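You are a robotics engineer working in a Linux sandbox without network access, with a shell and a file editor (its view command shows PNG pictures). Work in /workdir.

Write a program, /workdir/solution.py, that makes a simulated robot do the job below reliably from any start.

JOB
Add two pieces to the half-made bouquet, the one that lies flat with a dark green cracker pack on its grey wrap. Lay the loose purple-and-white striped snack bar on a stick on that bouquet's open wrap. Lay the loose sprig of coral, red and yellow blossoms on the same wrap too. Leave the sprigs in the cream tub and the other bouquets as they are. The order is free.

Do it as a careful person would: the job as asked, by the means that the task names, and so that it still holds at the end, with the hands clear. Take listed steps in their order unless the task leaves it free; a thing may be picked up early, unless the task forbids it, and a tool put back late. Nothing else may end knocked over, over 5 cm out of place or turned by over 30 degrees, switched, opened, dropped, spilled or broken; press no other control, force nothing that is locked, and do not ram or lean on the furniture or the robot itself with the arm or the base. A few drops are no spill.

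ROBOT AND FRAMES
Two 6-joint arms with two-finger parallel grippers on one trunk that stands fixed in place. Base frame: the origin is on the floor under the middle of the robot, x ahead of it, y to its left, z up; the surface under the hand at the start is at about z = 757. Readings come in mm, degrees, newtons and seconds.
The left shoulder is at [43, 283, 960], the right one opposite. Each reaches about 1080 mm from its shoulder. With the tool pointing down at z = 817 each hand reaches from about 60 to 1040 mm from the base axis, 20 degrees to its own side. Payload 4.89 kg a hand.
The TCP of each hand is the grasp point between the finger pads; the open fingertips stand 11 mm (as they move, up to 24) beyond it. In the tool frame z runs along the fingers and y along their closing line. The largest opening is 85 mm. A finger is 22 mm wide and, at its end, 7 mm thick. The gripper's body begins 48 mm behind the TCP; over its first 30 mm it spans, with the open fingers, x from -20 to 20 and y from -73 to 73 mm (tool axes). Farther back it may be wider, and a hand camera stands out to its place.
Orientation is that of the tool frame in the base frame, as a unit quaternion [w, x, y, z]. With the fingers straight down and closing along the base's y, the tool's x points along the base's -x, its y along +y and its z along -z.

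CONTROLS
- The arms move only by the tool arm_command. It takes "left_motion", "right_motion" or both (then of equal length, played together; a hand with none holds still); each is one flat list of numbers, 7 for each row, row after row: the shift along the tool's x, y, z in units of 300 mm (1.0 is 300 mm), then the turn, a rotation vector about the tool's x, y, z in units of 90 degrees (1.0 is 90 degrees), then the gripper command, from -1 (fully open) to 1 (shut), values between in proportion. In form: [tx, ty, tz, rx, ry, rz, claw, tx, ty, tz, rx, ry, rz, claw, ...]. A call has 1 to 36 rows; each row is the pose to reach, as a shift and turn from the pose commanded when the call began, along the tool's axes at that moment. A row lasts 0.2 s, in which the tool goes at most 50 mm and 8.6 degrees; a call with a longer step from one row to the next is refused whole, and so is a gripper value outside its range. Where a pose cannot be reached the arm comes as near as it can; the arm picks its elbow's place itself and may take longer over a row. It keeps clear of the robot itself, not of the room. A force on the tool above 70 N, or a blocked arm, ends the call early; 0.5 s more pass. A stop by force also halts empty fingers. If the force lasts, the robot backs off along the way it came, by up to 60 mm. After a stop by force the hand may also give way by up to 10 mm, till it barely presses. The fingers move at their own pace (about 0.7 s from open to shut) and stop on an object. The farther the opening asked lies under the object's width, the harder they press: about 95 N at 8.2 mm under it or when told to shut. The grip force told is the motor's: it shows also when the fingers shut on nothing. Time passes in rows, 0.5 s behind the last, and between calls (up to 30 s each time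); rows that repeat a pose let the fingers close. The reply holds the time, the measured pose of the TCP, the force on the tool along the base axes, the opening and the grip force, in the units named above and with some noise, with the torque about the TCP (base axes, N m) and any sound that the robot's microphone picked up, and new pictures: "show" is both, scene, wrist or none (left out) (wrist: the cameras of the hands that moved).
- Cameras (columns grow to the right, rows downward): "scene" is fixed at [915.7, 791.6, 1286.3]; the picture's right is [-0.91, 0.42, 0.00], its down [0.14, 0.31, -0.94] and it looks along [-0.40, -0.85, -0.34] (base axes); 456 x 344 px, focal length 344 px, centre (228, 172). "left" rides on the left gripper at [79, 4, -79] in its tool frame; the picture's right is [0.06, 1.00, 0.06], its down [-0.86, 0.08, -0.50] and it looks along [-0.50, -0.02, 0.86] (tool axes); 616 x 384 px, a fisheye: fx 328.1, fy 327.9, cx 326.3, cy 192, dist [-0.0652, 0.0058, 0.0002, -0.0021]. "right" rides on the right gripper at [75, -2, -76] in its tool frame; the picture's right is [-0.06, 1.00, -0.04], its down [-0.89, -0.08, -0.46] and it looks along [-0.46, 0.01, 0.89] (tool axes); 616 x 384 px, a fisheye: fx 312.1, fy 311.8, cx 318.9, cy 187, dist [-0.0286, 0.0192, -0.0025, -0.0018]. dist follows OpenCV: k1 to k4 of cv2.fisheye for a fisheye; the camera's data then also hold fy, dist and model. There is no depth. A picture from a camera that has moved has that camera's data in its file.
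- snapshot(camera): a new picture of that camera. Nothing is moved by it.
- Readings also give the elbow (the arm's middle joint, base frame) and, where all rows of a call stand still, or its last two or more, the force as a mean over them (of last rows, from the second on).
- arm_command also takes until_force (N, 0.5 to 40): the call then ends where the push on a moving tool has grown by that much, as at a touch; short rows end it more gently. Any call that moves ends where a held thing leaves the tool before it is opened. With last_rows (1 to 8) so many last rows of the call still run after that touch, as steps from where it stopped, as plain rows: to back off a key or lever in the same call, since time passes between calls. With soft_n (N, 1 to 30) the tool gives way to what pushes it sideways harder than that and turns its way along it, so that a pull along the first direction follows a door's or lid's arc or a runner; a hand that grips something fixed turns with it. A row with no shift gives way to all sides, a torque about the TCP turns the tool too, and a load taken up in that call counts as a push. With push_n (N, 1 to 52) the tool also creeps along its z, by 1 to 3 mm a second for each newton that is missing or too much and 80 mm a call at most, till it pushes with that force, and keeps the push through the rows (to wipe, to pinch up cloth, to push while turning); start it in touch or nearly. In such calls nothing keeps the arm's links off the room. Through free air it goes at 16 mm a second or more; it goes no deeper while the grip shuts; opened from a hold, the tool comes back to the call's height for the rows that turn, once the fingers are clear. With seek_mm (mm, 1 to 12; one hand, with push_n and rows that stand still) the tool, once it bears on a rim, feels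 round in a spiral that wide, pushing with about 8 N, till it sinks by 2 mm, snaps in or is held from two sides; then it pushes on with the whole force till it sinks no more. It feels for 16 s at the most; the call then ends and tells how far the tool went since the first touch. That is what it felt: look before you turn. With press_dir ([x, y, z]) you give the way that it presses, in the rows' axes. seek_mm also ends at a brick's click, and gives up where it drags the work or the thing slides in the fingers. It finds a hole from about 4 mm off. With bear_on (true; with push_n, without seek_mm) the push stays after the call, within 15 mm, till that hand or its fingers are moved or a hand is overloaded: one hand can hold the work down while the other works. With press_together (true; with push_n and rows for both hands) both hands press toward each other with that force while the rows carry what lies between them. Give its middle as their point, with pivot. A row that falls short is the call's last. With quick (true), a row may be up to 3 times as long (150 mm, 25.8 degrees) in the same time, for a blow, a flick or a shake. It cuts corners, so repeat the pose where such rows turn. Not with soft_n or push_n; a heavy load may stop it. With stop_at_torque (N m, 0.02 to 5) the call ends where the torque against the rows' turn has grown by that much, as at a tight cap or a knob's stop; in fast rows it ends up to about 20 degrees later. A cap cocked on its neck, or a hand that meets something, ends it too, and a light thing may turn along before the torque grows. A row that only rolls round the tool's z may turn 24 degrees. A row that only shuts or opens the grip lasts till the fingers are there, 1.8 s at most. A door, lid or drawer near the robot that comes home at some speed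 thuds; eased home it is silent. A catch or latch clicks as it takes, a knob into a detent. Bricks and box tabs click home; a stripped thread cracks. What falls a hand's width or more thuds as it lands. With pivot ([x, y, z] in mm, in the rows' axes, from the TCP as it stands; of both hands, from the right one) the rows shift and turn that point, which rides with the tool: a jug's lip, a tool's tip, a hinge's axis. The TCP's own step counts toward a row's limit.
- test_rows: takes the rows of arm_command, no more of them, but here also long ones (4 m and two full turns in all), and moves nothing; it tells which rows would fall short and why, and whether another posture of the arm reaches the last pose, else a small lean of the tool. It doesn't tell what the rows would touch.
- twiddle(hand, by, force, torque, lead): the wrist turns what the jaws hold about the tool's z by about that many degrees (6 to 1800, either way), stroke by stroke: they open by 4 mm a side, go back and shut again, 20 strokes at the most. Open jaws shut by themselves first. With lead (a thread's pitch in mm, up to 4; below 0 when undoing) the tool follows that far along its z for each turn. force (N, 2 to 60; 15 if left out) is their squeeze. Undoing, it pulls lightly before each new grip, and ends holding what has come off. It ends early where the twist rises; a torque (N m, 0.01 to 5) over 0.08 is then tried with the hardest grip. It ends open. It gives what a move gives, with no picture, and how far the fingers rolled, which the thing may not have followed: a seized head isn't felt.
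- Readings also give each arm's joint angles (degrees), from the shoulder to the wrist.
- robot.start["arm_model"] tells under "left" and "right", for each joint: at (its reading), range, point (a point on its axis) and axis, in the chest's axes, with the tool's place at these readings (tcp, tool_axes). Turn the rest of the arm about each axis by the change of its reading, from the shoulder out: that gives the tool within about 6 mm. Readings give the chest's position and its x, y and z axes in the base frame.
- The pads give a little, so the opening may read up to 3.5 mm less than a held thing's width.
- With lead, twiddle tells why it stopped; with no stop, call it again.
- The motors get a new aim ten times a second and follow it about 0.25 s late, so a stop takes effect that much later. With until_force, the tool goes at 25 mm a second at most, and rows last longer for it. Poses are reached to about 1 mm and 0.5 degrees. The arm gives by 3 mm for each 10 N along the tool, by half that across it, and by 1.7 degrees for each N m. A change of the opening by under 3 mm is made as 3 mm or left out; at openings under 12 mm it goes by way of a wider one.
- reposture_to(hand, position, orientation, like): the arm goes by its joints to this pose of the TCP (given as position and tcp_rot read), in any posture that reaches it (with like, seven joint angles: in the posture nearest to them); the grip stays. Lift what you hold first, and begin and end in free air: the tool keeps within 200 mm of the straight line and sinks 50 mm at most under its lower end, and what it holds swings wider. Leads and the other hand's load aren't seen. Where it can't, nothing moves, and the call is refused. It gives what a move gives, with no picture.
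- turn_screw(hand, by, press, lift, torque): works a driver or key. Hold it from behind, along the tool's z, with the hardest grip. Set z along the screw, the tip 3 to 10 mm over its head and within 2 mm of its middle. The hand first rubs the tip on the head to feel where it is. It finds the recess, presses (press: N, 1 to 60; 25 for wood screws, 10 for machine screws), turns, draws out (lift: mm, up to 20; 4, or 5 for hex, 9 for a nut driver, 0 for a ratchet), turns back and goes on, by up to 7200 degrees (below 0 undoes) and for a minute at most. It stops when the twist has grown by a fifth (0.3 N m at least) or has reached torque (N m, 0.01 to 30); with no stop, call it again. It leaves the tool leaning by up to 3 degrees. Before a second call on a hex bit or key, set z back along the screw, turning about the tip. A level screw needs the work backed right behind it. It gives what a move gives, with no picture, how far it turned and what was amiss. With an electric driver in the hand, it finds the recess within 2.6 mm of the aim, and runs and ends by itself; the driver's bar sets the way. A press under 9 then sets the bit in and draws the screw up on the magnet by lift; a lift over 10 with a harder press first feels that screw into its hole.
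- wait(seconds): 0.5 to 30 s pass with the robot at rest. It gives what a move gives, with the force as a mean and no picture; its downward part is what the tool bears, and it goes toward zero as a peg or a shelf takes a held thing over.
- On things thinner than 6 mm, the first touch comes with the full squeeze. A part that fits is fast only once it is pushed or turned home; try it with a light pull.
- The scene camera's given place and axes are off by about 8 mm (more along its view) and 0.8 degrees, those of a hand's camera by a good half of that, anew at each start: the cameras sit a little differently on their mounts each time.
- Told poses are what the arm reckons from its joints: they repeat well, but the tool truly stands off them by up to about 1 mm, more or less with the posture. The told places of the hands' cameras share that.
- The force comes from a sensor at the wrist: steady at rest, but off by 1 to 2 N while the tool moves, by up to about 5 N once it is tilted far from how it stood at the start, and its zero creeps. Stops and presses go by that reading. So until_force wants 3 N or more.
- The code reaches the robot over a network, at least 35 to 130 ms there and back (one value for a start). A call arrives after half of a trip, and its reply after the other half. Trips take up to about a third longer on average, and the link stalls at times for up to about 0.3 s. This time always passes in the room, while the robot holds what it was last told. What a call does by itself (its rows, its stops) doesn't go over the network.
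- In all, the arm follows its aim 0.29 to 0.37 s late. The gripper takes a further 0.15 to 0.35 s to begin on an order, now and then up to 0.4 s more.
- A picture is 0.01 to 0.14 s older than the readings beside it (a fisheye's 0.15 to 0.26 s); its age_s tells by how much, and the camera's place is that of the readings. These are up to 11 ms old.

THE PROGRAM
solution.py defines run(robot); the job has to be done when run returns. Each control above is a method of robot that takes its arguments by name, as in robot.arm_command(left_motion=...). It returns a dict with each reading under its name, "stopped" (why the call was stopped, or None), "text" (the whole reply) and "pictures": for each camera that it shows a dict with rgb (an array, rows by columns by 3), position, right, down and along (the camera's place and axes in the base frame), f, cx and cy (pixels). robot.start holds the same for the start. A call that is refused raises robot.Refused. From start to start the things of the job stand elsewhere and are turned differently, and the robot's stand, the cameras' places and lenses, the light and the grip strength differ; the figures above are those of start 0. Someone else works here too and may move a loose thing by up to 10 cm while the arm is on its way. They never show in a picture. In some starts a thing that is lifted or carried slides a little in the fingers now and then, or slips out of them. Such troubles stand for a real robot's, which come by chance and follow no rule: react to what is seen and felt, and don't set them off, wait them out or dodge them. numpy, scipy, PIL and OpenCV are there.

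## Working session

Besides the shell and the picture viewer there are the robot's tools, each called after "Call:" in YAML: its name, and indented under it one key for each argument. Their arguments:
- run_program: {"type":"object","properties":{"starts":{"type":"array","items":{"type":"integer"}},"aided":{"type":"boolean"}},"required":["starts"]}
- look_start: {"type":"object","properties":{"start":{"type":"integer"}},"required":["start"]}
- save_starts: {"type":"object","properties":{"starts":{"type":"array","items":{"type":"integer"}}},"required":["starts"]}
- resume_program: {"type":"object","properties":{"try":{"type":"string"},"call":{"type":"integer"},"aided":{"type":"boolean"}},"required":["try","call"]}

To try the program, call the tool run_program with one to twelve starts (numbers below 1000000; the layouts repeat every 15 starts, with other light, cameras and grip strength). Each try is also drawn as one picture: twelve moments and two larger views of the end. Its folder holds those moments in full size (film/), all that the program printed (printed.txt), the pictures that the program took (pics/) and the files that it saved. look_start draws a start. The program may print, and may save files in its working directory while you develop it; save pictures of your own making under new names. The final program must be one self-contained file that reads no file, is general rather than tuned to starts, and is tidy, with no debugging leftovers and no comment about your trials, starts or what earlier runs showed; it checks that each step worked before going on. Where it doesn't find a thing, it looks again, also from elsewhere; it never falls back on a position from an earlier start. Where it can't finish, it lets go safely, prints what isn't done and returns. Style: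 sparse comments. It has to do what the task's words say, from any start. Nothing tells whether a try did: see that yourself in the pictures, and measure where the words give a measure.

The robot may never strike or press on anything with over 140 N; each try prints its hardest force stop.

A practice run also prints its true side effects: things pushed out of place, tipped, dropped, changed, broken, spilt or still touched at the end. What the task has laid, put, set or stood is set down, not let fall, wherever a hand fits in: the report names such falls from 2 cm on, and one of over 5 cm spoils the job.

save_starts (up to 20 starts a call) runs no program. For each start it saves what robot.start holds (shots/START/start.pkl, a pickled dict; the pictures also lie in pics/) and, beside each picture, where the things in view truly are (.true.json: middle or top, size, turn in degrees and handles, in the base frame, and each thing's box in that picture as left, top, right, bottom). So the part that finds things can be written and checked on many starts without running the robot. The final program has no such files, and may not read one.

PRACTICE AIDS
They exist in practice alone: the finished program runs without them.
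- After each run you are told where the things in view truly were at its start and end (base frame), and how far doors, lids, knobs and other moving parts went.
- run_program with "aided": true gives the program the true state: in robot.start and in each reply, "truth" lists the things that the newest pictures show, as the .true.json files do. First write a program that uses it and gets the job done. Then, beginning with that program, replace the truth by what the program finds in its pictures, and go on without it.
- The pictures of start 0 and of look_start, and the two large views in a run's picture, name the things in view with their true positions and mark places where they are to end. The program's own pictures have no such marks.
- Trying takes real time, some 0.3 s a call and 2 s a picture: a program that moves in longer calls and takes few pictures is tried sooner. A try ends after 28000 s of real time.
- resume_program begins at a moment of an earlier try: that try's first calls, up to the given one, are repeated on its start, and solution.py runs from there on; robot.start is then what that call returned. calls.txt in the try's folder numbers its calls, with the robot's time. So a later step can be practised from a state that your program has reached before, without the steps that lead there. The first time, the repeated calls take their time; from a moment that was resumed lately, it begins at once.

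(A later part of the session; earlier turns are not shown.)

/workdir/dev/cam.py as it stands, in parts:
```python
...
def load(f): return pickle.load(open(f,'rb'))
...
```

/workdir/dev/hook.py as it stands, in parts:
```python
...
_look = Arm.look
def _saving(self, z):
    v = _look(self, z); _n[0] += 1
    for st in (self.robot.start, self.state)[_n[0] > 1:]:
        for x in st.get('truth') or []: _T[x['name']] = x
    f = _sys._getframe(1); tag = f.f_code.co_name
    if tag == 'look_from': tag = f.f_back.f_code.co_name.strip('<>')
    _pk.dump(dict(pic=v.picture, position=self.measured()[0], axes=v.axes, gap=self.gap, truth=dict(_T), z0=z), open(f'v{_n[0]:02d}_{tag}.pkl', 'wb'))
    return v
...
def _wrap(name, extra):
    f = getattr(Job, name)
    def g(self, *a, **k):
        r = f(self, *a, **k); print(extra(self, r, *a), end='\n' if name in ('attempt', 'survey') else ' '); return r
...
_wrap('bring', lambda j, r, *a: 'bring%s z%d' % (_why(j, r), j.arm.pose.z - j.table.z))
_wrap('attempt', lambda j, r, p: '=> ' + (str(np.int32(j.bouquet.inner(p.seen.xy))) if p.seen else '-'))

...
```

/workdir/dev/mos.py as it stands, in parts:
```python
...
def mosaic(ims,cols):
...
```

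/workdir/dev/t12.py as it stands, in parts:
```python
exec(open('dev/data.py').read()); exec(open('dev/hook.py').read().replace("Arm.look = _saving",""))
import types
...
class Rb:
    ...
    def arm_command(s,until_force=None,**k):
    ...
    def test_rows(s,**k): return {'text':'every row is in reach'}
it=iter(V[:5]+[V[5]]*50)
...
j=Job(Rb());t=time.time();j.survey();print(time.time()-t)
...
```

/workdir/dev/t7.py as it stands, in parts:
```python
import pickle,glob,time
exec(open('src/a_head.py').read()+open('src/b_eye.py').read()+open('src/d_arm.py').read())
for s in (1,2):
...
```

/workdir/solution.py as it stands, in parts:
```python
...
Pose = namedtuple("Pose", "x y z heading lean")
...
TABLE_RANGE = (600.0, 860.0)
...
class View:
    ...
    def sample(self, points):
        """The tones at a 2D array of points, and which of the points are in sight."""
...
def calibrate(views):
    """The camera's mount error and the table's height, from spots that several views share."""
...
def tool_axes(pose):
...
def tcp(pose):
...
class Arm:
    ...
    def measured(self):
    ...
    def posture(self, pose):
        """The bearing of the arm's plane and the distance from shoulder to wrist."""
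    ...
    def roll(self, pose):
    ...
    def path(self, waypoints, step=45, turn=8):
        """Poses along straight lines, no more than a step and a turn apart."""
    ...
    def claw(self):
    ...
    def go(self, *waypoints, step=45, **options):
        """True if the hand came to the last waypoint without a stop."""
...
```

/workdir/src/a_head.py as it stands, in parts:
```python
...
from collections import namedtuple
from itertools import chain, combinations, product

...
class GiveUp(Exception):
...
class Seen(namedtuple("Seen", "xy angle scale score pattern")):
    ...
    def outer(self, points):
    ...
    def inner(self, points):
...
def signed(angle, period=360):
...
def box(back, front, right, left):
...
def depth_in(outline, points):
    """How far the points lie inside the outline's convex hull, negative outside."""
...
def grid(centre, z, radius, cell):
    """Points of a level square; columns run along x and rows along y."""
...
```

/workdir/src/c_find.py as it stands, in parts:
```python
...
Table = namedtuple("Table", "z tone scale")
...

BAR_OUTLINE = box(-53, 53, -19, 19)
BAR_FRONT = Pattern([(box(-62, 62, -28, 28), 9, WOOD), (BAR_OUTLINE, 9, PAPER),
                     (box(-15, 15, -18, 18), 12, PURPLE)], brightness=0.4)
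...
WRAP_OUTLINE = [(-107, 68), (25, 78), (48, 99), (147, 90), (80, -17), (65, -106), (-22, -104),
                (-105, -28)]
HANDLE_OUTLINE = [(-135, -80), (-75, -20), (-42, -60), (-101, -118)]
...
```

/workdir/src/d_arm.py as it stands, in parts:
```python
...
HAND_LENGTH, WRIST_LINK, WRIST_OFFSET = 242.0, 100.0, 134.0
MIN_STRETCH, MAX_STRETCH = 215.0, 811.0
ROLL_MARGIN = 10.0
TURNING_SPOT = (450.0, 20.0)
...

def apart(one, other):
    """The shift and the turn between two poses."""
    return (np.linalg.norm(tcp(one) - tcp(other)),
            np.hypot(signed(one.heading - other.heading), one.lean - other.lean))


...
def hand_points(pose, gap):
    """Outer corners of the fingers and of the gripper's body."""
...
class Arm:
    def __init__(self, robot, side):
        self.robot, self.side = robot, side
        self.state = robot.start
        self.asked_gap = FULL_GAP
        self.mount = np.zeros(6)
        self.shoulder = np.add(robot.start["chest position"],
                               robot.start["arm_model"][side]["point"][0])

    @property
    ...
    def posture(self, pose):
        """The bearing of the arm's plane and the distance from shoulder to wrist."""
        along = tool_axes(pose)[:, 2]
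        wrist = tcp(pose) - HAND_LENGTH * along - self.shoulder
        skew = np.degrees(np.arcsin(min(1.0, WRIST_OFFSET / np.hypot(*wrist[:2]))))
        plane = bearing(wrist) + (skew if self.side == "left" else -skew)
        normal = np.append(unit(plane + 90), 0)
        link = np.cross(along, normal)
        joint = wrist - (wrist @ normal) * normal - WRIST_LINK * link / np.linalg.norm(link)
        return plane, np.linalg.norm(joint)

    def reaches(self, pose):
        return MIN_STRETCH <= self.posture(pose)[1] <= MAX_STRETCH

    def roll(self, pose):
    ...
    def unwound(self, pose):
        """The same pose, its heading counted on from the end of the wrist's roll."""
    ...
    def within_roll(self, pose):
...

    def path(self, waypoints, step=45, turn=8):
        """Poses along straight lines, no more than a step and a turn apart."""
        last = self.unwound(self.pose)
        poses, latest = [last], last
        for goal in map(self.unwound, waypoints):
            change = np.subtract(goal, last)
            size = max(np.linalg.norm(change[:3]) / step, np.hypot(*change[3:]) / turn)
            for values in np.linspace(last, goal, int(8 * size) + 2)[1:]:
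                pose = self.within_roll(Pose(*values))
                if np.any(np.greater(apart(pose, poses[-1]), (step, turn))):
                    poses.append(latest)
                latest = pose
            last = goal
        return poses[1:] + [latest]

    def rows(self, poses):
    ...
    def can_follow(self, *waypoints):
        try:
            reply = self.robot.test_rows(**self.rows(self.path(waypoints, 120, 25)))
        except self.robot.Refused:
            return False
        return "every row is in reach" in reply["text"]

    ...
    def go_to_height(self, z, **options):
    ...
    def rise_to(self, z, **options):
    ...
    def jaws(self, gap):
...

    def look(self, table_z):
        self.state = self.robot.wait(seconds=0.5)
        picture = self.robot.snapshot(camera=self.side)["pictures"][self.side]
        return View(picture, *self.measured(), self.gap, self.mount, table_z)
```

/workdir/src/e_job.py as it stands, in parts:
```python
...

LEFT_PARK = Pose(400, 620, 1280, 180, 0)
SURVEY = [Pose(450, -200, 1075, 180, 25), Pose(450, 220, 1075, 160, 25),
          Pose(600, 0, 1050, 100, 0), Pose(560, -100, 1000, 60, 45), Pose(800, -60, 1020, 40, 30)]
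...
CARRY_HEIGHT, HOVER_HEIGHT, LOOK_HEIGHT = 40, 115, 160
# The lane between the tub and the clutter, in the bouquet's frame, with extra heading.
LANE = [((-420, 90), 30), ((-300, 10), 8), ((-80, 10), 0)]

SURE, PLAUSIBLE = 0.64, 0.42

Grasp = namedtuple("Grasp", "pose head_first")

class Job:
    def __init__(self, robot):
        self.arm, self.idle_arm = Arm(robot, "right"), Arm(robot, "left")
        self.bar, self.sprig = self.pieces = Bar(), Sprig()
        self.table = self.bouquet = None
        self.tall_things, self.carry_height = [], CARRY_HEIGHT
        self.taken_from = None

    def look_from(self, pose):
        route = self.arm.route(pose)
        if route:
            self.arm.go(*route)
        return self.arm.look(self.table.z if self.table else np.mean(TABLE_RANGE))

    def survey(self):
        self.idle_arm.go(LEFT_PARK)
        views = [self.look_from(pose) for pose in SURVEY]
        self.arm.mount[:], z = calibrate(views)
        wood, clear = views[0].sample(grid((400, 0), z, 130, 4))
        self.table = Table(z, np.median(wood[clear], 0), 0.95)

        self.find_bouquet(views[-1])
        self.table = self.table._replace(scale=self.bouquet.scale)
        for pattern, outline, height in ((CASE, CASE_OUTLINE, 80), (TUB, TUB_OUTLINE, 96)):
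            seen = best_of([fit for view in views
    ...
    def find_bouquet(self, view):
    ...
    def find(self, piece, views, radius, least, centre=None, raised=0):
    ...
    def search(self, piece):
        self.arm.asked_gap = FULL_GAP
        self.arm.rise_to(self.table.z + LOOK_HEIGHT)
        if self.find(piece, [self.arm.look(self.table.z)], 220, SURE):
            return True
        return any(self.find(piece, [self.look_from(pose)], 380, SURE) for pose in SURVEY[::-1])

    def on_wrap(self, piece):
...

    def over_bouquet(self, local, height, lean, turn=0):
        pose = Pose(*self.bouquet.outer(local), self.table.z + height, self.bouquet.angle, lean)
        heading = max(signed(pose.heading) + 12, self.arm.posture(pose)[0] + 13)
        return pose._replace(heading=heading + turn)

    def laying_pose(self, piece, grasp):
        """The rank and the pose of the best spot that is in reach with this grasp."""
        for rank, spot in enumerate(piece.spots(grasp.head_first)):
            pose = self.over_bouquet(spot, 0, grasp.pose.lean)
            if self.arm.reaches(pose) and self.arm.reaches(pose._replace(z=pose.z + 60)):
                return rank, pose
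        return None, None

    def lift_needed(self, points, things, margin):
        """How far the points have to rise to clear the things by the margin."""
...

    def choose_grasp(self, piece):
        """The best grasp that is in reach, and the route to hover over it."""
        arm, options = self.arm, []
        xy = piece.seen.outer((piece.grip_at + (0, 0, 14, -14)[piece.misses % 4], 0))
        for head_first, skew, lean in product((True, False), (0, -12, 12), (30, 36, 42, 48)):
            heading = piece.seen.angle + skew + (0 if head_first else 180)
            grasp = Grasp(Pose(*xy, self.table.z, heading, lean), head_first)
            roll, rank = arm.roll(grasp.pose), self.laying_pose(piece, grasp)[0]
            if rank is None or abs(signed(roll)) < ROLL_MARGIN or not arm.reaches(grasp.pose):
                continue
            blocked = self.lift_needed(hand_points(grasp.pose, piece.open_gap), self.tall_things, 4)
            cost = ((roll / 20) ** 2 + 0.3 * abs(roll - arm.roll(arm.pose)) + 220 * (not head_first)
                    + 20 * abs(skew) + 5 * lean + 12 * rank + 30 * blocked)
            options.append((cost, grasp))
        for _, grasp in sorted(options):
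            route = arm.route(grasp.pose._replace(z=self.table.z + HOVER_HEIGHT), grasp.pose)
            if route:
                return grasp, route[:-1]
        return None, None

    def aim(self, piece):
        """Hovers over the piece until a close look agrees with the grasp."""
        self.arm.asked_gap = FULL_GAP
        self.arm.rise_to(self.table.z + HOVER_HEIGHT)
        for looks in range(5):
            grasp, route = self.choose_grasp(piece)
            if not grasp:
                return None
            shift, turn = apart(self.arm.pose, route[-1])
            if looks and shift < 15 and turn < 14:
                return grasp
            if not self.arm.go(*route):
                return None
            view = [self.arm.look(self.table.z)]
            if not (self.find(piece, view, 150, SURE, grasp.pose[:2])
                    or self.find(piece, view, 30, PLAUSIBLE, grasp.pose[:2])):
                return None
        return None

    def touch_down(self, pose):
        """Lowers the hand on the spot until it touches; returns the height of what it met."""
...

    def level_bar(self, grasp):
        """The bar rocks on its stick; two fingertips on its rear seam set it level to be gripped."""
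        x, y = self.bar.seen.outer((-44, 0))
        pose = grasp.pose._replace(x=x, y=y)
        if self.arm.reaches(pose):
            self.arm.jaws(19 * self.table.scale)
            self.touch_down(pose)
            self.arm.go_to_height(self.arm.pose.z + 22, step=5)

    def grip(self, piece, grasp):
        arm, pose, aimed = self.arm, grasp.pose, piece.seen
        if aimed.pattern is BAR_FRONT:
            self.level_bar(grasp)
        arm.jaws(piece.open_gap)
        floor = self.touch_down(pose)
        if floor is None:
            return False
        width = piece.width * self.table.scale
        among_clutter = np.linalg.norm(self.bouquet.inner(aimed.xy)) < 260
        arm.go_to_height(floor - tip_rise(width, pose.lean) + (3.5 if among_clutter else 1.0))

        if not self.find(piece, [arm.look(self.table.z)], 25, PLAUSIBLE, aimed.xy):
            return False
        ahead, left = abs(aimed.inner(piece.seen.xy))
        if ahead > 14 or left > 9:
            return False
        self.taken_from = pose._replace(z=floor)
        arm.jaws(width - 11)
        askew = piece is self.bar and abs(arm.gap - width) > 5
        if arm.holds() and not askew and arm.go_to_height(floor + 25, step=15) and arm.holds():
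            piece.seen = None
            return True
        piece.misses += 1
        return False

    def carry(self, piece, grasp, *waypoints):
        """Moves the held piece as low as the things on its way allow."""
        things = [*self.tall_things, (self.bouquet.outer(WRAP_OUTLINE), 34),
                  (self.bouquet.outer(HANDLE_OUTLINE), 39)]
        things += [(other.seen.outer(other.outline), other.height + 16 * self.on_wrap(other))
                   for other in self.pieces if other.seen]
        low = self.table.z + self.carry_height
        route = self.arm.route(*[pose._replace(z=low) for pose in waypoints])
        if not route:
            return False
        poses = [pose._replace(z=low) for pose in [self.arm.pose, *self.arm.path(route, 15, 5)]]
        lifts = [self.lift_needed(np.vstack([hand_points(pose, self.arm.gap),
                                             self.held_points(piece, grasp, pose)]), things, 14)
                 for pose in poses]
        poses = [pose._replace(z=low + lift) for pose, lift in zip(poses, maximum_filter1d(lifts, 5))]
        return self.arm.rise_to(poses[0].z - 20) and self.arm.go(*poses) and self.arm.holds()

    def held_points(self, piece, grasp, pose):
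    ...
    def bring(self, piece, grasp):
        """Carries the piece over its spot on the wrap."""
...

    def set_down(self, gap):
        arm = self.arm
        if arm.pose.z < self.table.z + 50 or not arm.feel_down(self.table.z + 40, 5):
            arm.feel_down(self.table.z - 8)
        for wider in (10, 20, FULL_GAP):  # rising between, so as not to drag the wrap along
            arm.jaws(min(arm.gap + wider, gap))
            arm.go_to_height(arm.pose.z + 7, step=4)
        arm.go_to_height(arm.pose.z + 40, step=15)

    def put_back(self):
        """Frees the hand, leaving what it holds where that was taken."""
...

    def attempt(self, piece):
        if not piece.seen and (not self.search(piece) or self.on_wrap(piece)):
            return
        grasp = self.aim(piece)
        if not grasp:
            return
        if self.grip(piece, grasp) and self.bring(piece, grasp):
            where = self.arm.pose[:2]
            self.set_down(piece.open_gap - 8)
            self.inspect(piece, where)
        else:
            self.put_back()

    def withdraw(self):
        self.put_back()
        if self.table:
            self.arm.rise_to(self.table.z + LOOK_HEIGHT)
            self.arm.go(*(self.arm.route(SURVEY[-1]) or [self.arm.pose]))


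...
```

```bash
cd /workdir && cat > dev/x1.py <<'E'


def run(robot):
    arm = Arm(robot, "right"); arm.asked_gap = 24
    def plain(poses):
        position, axes = arm.measured(); rows = []
        for pose in poses:
            turn = Rotation.from_matrix(axes.T @ tool_axes(pose)).as_rotvec(degrees=True)
            rows += [*(axes.T @ (tcp(pose) - position) / 300), *(turn / 90), arm.claw()]
        return {"right_motion": [float(v) for v in rows]}
    def full(poses):
        position, axes = arm.measured(); rows = []; last = np.zeros(3)
        for pose in poses:
            turn = Rotation.from_matrix(axes.T @ tool_axes(pose)).as_rotvec(degrees=True)
            last = min((turn * (1 + k * 360 / (np.linalg.norm(turn) + 1e-9)) for k in (0, -1, 1)), key=lambda t: np.linalg.norm(t - last))
            rows += [*(axes.T @ (tcp(pose) - position) / 300), *(last / 90), arm.claw()]
        return {"right_motion": [float(v) for v in rows]}
    def t(*w):
        p = arm.path(w, 120, 25)
        for f in (arm.rows, plain, full):
            try: print(len(p), f.__name__, robot.test_rows(**f(p))["text"][:260])
            except robot.Refused as e: print("refused", e)
    z = 704
    goal = [Pose(521, -124, z, 55, 30), Pose(640, -169, z, 33, 30), Pose(829, -125, z, 25, 30)]
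    spot = goal[0]._replace(x=450, y=20)
    plane = arm.posture(spot._replace(lean=0))[0]
    det = [spot._replace(heading=plane + np.clip(arm.roll(p), 30, 330)) for p in (arm.pose, goal[0])]
    t(*det, *goal)
    arm.go(det[0]._replace(z=780))
    p = arm.path([det[1]._replace(z=780)])[:35]
    try:
        arm.state = robot.arm_command(**plain(p)); print("plain move", np.round(arm.pose), np.round(p[-1]), arm.state["clock"], arm.state["text"][:200])
    except robot.Refused as e: print("refused", e)
E
cat src/*.py dev/x1.py > solution.py
```

```text
(no output)
```

Call:
resume_program:
  try: "020_start8"
  call: 42
  aided: true

```text
start 8: the program ran to its end; ended at 79 s after 5 calls; force stops 0; side effects: none; picture: runs/022_start8/film.png
truly, at the start (base frame, mm): coconut bar on a stick middle [369.0, 329.0, 671.0], turned -59.0 degrees; half-made bouquet middle [901.0, -117.0, 684.0], turned -34.0 degrees; coral blossom sprig middle [325.0, 153.0, 677.0], turned 60.0 degrees; sealed wafer carton middle [840.0, 355.0, 729.0], turned -114.0 degrees; pink play banknote middle [739.0, -192.0, 665.0], its own corners [[662.0, -190.0, 664.0], [685.0, -246.0, 664.0], [816.0, -193.0, 664.0], [793.0, -137.0, 664.0]], 100% lying open; lobed leaf sprig middle [773.0, -31.0, 721.0], turned -19.0 degrees; torn carton flap middle [759.0, 272.0, 665.0], turned -96.0 degrees; card trimming middle [597.0, -235.0, 666.0], turned 25.0 degrees; card trimming middle [603.0, -257.0, 666.0], turned -57.0 degrees; green film offcut middle [606.0, -263.0, 664.0], its own corners [[593.0, -243.0, 665.0], [594.0, -284.0, 664.0], [619.0, -284.0, 664.0], [618.0, -242.0, 664.0]], 100% lying open; card trimming middle [579.0, -244.0, 666.0], turned 61.0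 degrees; card trimming middle [590.0, -269.0, 666.0], turned -26.0 degrees; card trimming middle [593.0, -286.0, 667.0], turned 10.0 degrees; beige film offcut middle [566.0, -266.0, 664.0], its own corners [[559.0, -253.0, 664.0], [560.0, -280.0, 664.0], [573.0, -280.0, 664.0], [572.0, -252.0, 664.0]], 100% lying open; card trimming middle [600.0, -317.0, 667.0], turned -7.0 degrees; piece of cardboard middle [788.0, 194.0, 665.0], turned -96.0 degrees
truly, at the end (base frame, mm): coconut bar on a stick middle [495.0, 41.0, 671.0], turned 114.0 degrees; half-made bouquet middle [901.0, -117.0, 684.0], turned -34.0 degrees; coral blossom sprig middle [325.0, 153.0, 677.0], turned 60.0 degrees; orange clasp middle [431.0, -263.0, 702.0], turned to -0.0 degrees (shut 0.0, open 80.0); card trimming middle [579.0, -244.0, 666.0], turned 61.0 degrees; card trimming middle [597.0, -235.0, 666.0], turned 25.0 degrees; cream flower tub middle [767.0, 18.0, 706.0], turned -77.0 degrees; white blossom sprig middle [763.0, 47.0, 699.0], turned 47.0 degrees; lobed leaf sprig middle [773.0, -31.0, 721.0], turned -19.0 degrees; craft case lid middle [461.0, -302.0, 717.0], turned to -0.0 degrees (shut 0.0, open 112.0); beige film offcut middle [566.0, -266.0, 664.0], its own corners [[559.0, -253.0, 664.0], [560.0, -280.0, 664.0], [573.0, -280.0, 664.0], [572.0, -252.0, 664.0]], 100% lying open; orange carrying handle middle [467.0, -310.0, 726.0], turned to -0.0 degrees (shut 0.0, open 95.0); long foliage bunch middle [772.0, -8.0, 683.0], turned -77.0 degrees; craft case middle [460.0, -301.0, 687.0], turned -142.0 degrees; card trimming middle [603.0, -257.0, 666.0], turned -57.0 degrees; card trimming middle [590.0, -269.0, 666.0], turned -26.0 degrees
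truly, parts that move: orange clasp turns from 0 (shut) to 80 (open) degrees: -0 at the start, -0 to -0 on the way, -0 at the end; craft case lid turns from 0 (shut) to 112 (open) degrees: -0 at the start, -0 to -0 on the way, -0 at the end; orange carrying handle turns from 0 (shut) to 95 (open) degrees: -0 at the start, -0 to -0 on the way, -0 at the end
18 rows right hand would fall short: row 17, 18 (row 17: joint 6 at its end (1 is at the shoulder); short by 7.0 mm and 22.0 degrees; another posture of the arm reaches the last pose)
18 plain right hand would fall short: row 9, 10, 11, 12, 13, 14, 15, 16, 17, 18 (row 9: joint 6 at its end (1 is at the shoulder); short by 2.0 mm and 169.0 degrees; another posture of the arm reaches the last pose)
18 full every row is in reach
plain move [450.  20. 780. 189.  30.] [450.  20. 780.  85.  30.] 79.2 clock: 79.2
left_position: [399.6, 620.3, 1303.8]
left_tcp_rot: [0.0, 0.0, 1.0, -0.001]
left_wrist_force: [-0.4, 0.0, 0.0]
left_moment: [0.0, -0.04, 0.01]
left_finger_gap: 85.3
left_finger_force: 0.0
```

```bash
cd /workdir && ls runs/020_start8/*.pkl | sed -n 16,26p | xargs -n1 basename | tr '\n' ' '; python3 dev/mos.py 2 $(ls runs/020_start8/*.pkl | sed -n 18,21p); python3 - <<'E'
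import pickle,glob
for f in sorted(glob.glob('/workdir/runs/020_start8/*.pkl'))[17:24]:
    d=pickle.load(open(f,'rb')); print(f[-15:], d['position'].round(), d['truth']['coral blossom sprig'])
E
```

```text
v16_grip.pkl v17_aim.pkl v18_grip.pkl v19_bring.pkl v20_inspect.pkl v21_aim.pkl v22_aim.pkl v23_grip.pkl v24_bring.pkl v25_inspect.pkl v26_aim.pkl t8/v18_grip.pkl [322. 153. 692.] {'name': 'coral blossom sprig', 'centre': [325.0, 153.0, 677.0], 'size': [100.0, 67.0, 26.0], 'yaw': 60.0, 'tilt': 13, 'foot_top_z': [652.0, 701.0]}
8/v19_bring.pkl [ 823. -129.  744.] {'name': 'coral blossom sprig', 'centre': [841.0, -122.0, 726.0], 'size': [100.0, 67.0, 26.0], 'yaw': -160.0, 'tilt': 86, 'foot_top_z': [682.0, 770.0]}
v20_inspect.pkl [ 815. -139.  850.] {'name': 'coral blossom sprig', 'centre': [976.0, -117.0, 684.0], 'size': [100.0, 67.0, 26.0], 'yaw': 136.0, 'tilt': 13, 'foot_top_z': [660.0, 708.0]}
rt8/v21_aim.pkl [ 972. -139.  806.] {'name': 'coral blossom sprig', 'centre': [976.0, -117.0, 684.0], 'size': [100.0, 67.0, 26.0], 'yaw': 136.0, 'tilt': 13, 'foot_top_z': [660.0, 708.0]}
rt8/v22_aim.pkl [ 977. -119.  806.] {'name': 'coral blossom sprig', 'centre': [976.0, -117.0, 684.0], 'size': [100.0, 67.0, 26.0], 'yaw': 136.0, 'tilt': 13, 'foot_top_z': [660.0, 708.0]}
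t8/v23_grip.pkl [ 977. -117.  697.] {'name': 'coral blossom sprig', 'centre': [976.0, -116.0, 683.0], 'size': [100.0, 67.0, 26.0], 'yaw': 136.0, 'tilt': 7, 'foot_top_z': [660.0, 706.0]}
8/v24_bring.pkl [ 823. -130.  744.] {'name': 'coral blossom sprig', 'centre': [828.0, -131.0, 749.0], 'size': [100.0, 67.0, 26.0], 'yaw': -157.0, 'tilt': 83, 'foot_top_z': [719.0, 780.0]}
```

View /workdir/t.png

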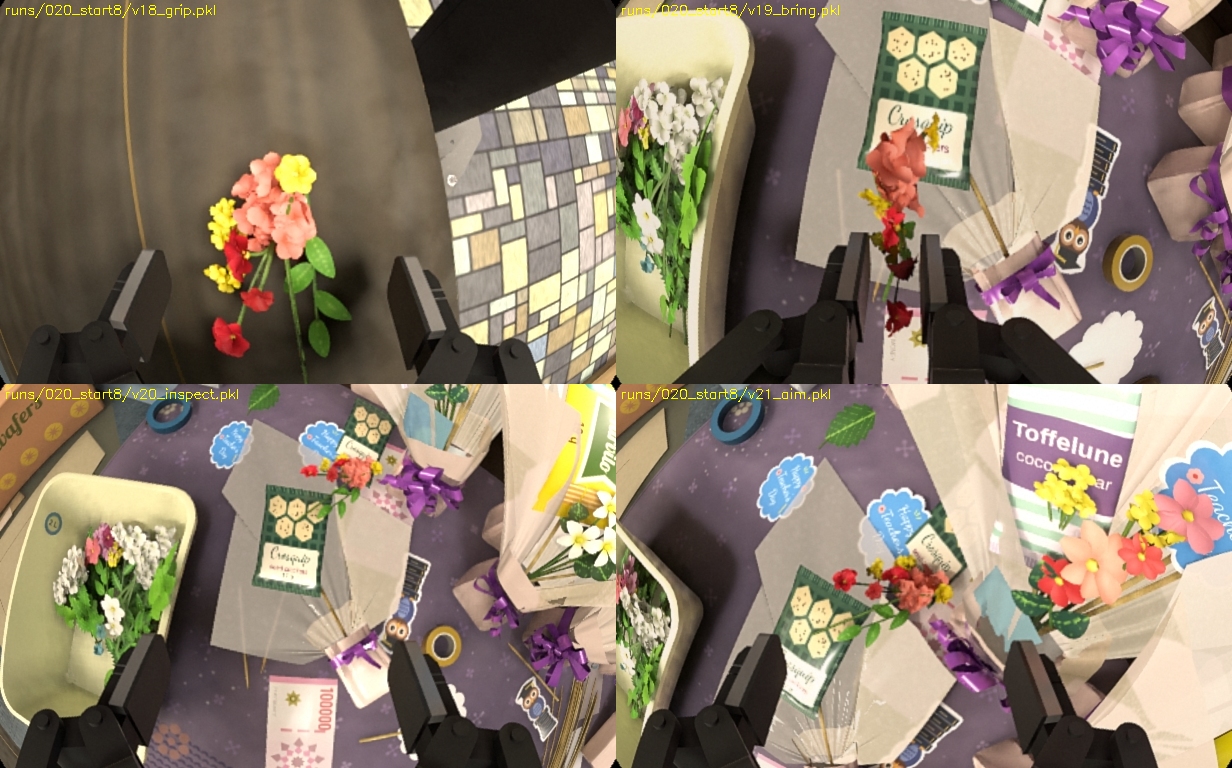

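```bash
cd /workdir && python3 - <<'E'
def sub(p, *pairs):
    s=open(p).read()
    for a,b in pairs:
        assert s.count(a)==1,(p,a,s.count(a))
        s=s.replace(a,b)
    open(p,'w').write(s)
sub('src/a_head.py',("from itertools import chain, combinations, product","from itertools import chain, combinations, product, takewhile"))
sub('src/d_arm.py',
("MIN_STRETCH, MAX_STRETCH = 215.0, 811.0\n","MIN_STRETCH, MAX_STRETCH, SHOULDER_ROOM = 215.0, 811.0, 275.0\n"),
('''        self.mount = np.zeros(6)
        self.shoulder = np.add(robot.start["chest position"],
                               robot.start["arm_model"][side]["point"][0])
''','''        self.mount, self.table = np.zeros(6), None
        self.shoulder = np.add(robot.start["chest position"],
                               robot.start["arm_model"][side]["point"][0])

    def mirrored(self, pose):
        """This arm's counterpart of a pose of the right arm."""
        return pose if self.side == "right" else pose._replace(y=-pose.y, heading=-pose.heading)
'''),
('''        along = tool_axes(pose)[:, 2]
        wrist = tcp(pose) - HAND_LENGTH * along - self.shoulder
        skew''','''        wrist = wrist_at(pose) - self.shoulder
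        skew'''),
("link = np.cross(along, normal)","link = np.cross(tool_axes(pose)[:, 2], normal)"),
('''def apart(one, other):''','''def wrist_at(pose):
    return tcp(pose) - HAND_LENGTH * tool_axes(pose)[:, 2]


def apart(one, other):'''),
('''    def reaches(self, pose):
        return MIN_STRETCH <= self.posture(pose)[1] <= MAX_STRETCH
''','''    def slack(self, *poses):
        """How far the poses lie within reach and clear of the other arm; negative if not."""
        stretches = [self.posture(pose)[1] for pose in poses]
        other = self.shoulder[:2] * (1, -1)
        room = min(np.linalg.norm(wrist_at(pose)[:2] - other) for pose in poses)
        return min(min(stretches) - MIN_STRETCH, MAX_STRETCH - max(stretches), room - SHOULDER_ROOM)
'''),
("def path(self, waypoints, step=45, turn=8):","def path(self, waypoints, step=45, turn=8, cut_corners=True):"),
('''            change = np.subtract(goal, last)
''','''            if not cut_corners and latest is not poses[-1]:
                poses.append(latest)
            change = np.subtract(goal, last)
'''),
('''        try:
            reply = self.robot.test_rows(**self.rows(self.path(waypoints, 120, 25)))
''','''        """Asks the robot about the way, as far as less than a full turn leads."""
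        heading = self.unwound(self.pose).heading
        poses = takewhile(lambda pose: abs(pose.heading - heading) < 335,
                          self.path(waypoints, 120, 25, cut_corners=False))
        try:
            reply = self.robot.test_rows(**self.rows(poses))
'''),
('''    def look(self, table_z):
''','''    def look(self):
        table_z = self.table.z if self.table else np.mean(TABLE_RANGE)
'''))
sub('src/e_job.py',
("LEFT_PARK = Pose(400, 620, 1280, 180, 0)","PARK = Pose(400, -620, 1280, 180, 0)"),
('''Grasp = namedtuple("Grasp", "pose head_first")''','''# press: where the fingertips first set the piece level, if it needs that.
Grasp = namedtuple("Grasp", "pose press head_first")'''),
('''        self.table = self.bouquet = None
        self.tall_things, self.carry_height = [], CARRY_HEIGHT
        self.taken_from = None
''','''        self.bouquet = self.taken_from = None
        self.tall_things, self.carry_height = [], CARRY_HEIGHT

    @property
    def table(self):
        return self.arm.table
'''),
('''        return self.arm.look(self.table.z if self.table else np.mean(TABLE_RANGE))

    def survey(self):
        self.idle_arm.go(LEFT_PARK)
        views = [self.look_from(pose) for pose in SURVEY]
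        self.arm.mount[:], z = calibrate(views)
        wood, clear = views[0].sample(grid((400, 0), z, 130, 4))
        self.table = Table(z, np.median(wood[clear], 0), 0.95)

        self.find_bouquet(views[-1])
        self.table = self.table._replace(scale=self.bouquet.scale)
''','''        return self.arm.look()

    def look_round(self, scale):
        """Pictures of the whole table, by which the working hand's camera is calibrated."""
        views = [self.look_from(self.arm.mirrored(pose)) for pose in SURVEY]
        self.arm.mount[:], z = calibrate(views)
        wood, clear = views[0].sample(grid((400, 0), z, 130, 4))
        self.arm.table = Table(z, np.median(wood[clear], 0), scale)
        return views

    @staticmethod
    def park(arm):
        route = arm.route(arm.mirrored(PARK))
        if not (route and arm.go(*route)):
            raise GiveUp(f"the {arm.side} arm could not be moved out of the way")

    def change_hands(self):
        self.arm.rise_to(self.table.z + LOOK_HEIGHT)
        self.park(self.arm)
        self.arm, self.idle_arm = self.idle_arm, self.arm
        if not self.table:
            self.look_round(self.bouquet.scale)

    def survey(self):
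        self.park(self.idle_arm)
        views = self.look_round(0.95)
        self.find_bouquet(views[-1])
        self.arm.table = self.table._replace(scale=self.bouquet.scale)
'''),
('''        if self.find(piece, [self.arm.look(self.table.z)], 220, SURE):
            return True
        return any(self.find(piece, [self.look_from(pose)], 380, SURE) for pose in SURVEY[::-1])
''','''        if self.find(piece, [self.arm.look()], 220, SURE):
            return True
        views = (self.look_from(self.arm.mirrored(pose)) for pose in SURVEY[::-1])
        return any(self.find(piece, [view], 380, SURE) for view in views)
'''),
('''    def over_bouquet(self''','''    def lies_left(self, piece):
        return piece.seen and piece.seen.xy[1] > 120 and self.bouquet.inner(piece.seen.xy)[1] > 150

    def over_bouquet(self'''),
("if self.arm.reaches(pose) and self.arm.reaches(pose._replace(z=pose.z + 60)):","if self.arm.slack(pose, pose._replace(z=pose.z + 60)) > 0:"),
)
s=open('src/e_job.py').read()
i=s.index('    def choose_grasp'); j=s.index('    def aim(')
s=s[:i]+'''    def grasps(self, piece):
        """The ways to take the piece, each with its skew."""
        middle = piece.seen.outer((piece.grip_at + (0, 0, 14, -14)[piece.misses % 4], 0))
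        for head_first, skew, lean in product((True, False), (0, -12, 12), (30, 36, 42, 48)):
            heading = piece.seen.angle + skew + (0 if head_first else 180)
            pose, press = (Pose(*xy, self.table.z, heading, lean)
                           for xy in (middle, piece.seen.outer(BAR_SEAM)))
            yield Grasp(pose, press if piece.seen.pattern is BAR_FRONT else None, head_first), skew

    def choose_grasp(self, piece):
        """The best grasp that is in reach, and the route to hover over it."""
        arm, options = self.arm, []
        lays = arm.side == "right"
        for grasp, skew in self.grasps(piece):
            low = [pose for pose in (grasp.press, grasp.pose) if pose]
            stops = [pose._replace(z=pose.z + HOVER_HEIGHT) for pose in low[::-1]] + low
            roll, slack = arm.roll(grasp.pose), arm.slack(*stops)
            rank = self.laying_pose(piece, grasp)[0] if lays else 0
            if (rank is None or min(abs(signed(arm.roll(pose))) for pose in low) < ROLL_MARGIN
                    or slack < (EASY_SLACK if lays and self.lies_left(piece) else 0)):
                continue
            hand = np.vstack([hand_points(pose, piece.open_gap) for pose in low])
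            cost = ((roll / 20) ** 2 + 0.3 * abs(roll - arm.roll(arm.pose))
                    + 220 * (lays and not grasp.head_first) + 20 * abs(skew) + 5 * grasp.pose.lean
                    + 12 * rank + 4 * max(EASY_SLACK - slack, 0)
                    + 30 * self.lift_needed(hand, self.tall_things, 4))
            options.append((cost, grasp, stops))
        for _, grasp, stops in sorted(options):
            route = arm.route(*stops)
            if route:
                return grasp, route[:1 - len(stops)]
        return None, None

'''+s[j:]
i=s.index('    def level_bar'); j=s.index('        arm.jaws(piece.open_gap)\n        floor')
s=s[:i]+'''    def level_bar(self, press):
        """The bar rocks on its stick; two fingertips on its rear seam set it level."""
        self.arm.jaws(19 * self.table.scale)
        self.touch_down(press)
        self.arm.go_to_height(self.arm.pose.z + 22, step=5)

    def grip(self, piece, grasp):
        arm, pose, aimed = self.arm, grasp.pose, piece.seen
        if grasp.press:
            self.level_bar(grasp.press)
'''+s[j:]
s=s.replace('arm.look(self.table.z)','arm.look()')
open('src/e_job.py','w').write(s)
sub('src/e_job.py',
("SURE, PLAUSIBLE = 0.64, 0.42\n","SURE, PLAUSIBLE = 0.64, 0.42\nEASY_SLACK = 35\n"),
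('''    def carry(self, piece, grasp, *waypoints):
        """Moves the held piece as low as the things on its way allow."""
        things = [*self.tall_things, (self.bouquet.outer(WRAP_OUTLINE), 34),
                  (self.bouquet.outer(HANDLE_OUTLINE), 39)]
        things += [(other.seen.outer(other.outline), other.height + 16 * self.on_wrap(other))
                   for other in self.pieces if other.seen]
        low = self.table.z + self.carry_height
''','''    def obstacles(self):
        pieces = [(piece.seen.outer(piece.outline), piece.height + 16 * self.on_wrap(piece))
                  for piece in self.pieces if piece.seen]
        return [*self.tall_things, *pieces, (self.bouquet.outer(WRAP_OUTLINE), 34),
                (self.bouquet.outer(HANDLE_OUTLINE), 39)]

    def carry(self, piece, grasp, *waypoints):
        """Moves the held piece as low as the things on its way allow."""
        things, low = self.obstacles(), self.table.z + self.carry_height
'''),
('''    def set_down(self, gap):''','''    def free_spot(self, piece, grasp):
        """The pose in the table's bare middle that leaves the most room round the held piece."""
        def room(pose):
            points = self.held_points(piece, grasp, pose)[:, :2]
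            nearest = max(depth_in(outline, points).max() for outline, _ in self.obstacles())
            return min(-nearest, depth_in(BARE_MIDDLE, points).min(), self.arm.slack(pose))

        held = self.arm.unwound(grasp.pose)
        return max((self.arm.within_roll(held._replace(x=x, y=y))
                    for x, y in product(range(340, 541, 40), range(-60, 121, 45))), key=room)

    def set_down(self, gap):'''),
("LANE = [((-420, 90), 30), ((-300, 10), 8), ((-80, 10), 0)]\n","LANE = [((-420, 90), 30), ((-300, 10), 8), ((-80, 10), 0)]\nBARE_MIDDLE = box(200, 640, -220, 340)\n"),
('''    def attempt(self, piece):''','''    def pass_over(self, piece):
        """The left hand sets the piece down within easy reach of the right one."""
        self.change_hands()
        grasp = self.aim(piece)
        if grasp and self.grip(piece, grasp) and self.carry(piece, grasp,
                                                            self.free_spot(piece, grasp)):
            self.set_down(piece.open_gap)
        else:
            self.put_back()
        self.search(piece)
        self.change_hands()

    def attempt(self, piece):'''),
('''        if not grasp:
            return
        if self.grip(piece, grasp) and self.bring(piece, grasp):''','''        if not grasp:
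            if self.lies_left(piece):
                self.pass_over(piece)
        elif self.grip(piece, grasp) and self.bring(piece, grasp):'''),
('''            self.arm.go(*(self.arm.route(SURVEY[-1]) or [self.arm.pose]))''','''            self.arm.go(*(self.arm.route(self.arm.mirrored(SURVEY[-1])) or [self.arm.pose]))'''))
sub('src/c_find.py',("BAR_OUTLINE = box(-53, 53, -19, 19)","BAR_OUTLINE, BAR_SEAM = box(-53, 53, -19, 19), (-44, 0)"))
sub('dev/hook.py',("def _saving(self, z):\n    v = _look(self, z)","def _saving(self):\n    z = self.table.z if self.table else 730; v = _look(self)"),
("_wrap('attempt'","_wrap('change_hands', lambda j, r: '<%s z%.1f>' % (j.arm.side, j.table.z))\n_wrap('attempt'"))
E
cat src/*.py dev/hook.py > solution.py; grep -n "reaches" solution.py; cat dev/t12.py
```

```text
exec(open('dev/data.py').read()); exec(open('dev/hook.py').read().replace("Arm.look = _saving",""))
import types
# offline smoke test with a perfect arm and recorded pictures
r='runs/018_start2';V=loadrun(r);st=pickle.load(open('shots/2/start.pkl','rb'))
class Rb:
    start=st;Refused=KeyError
    def __init__(s): s.s=dict(st,stopped=None)
    def arm_command(s,until_force=None,**k):
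        (n,m),=k.items();h=n[:-7];m=np.reshape(m,(-1,7));R=Rotation.from_quat(np.roll(s.s[h+'_tcp_rot'],-1))
        d=np.diff(np.vstack([np.zeros(7),m]),axis=0);rr=Rotation.from_rotvec(np.vstack([np.zeros(3),m[:,3:6]*90]),degrees=True)
        assert np.linalg.norm(d[:,:3],axis=1).max()*300<50 and np.degrees((rr[:-1].inv()*rr[1:]).magnitude()).max()<8.6 and len(m)<=36
        s.s=dict(s.s,stopped=None);P=s.s[h+'_position']+R.apply(m[:,:3]*300);s.s[h+'_position']=P[-1];s.s[h+'_tcp_rot']=np.roll((R*rr[-1]).as_quat(),1)
        g=(1-m[-1,6])*42.5;s.s[h+'_finger_gap']=g+11*(g<35 and abs(g-19)>1);s.s[h+'_finger_force']=50*(g<35)
        if g<35 and len(m)>8 and not until_force: print('\n  z',np.int32(P[:,2]-V[0].z0-25))
        if until_force and P[-1,2]<V[0].z0+25: s.s['stopped']='touch'
        return s.s
    def wait(s,seconds): return s.s
    def test_rows(s,**k): return {'text':'every row is in reach'}
it=iter(V[:5]+[V[5]]*50)
Arm.look=lambda s,z:(lambda d:View(d['pic'],d['position'],d['axes'],d['gap'],s.mount,z))(next(it).d)
j=Job(Rb());t=time.time();j.survey();print(time.time()-t)
Job.find=lambda s,p,*a,**k:p.seen
for p in j.pieces: t=time.time();j.attempt(p);print(time.time()-t)
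j.withdraw()
```

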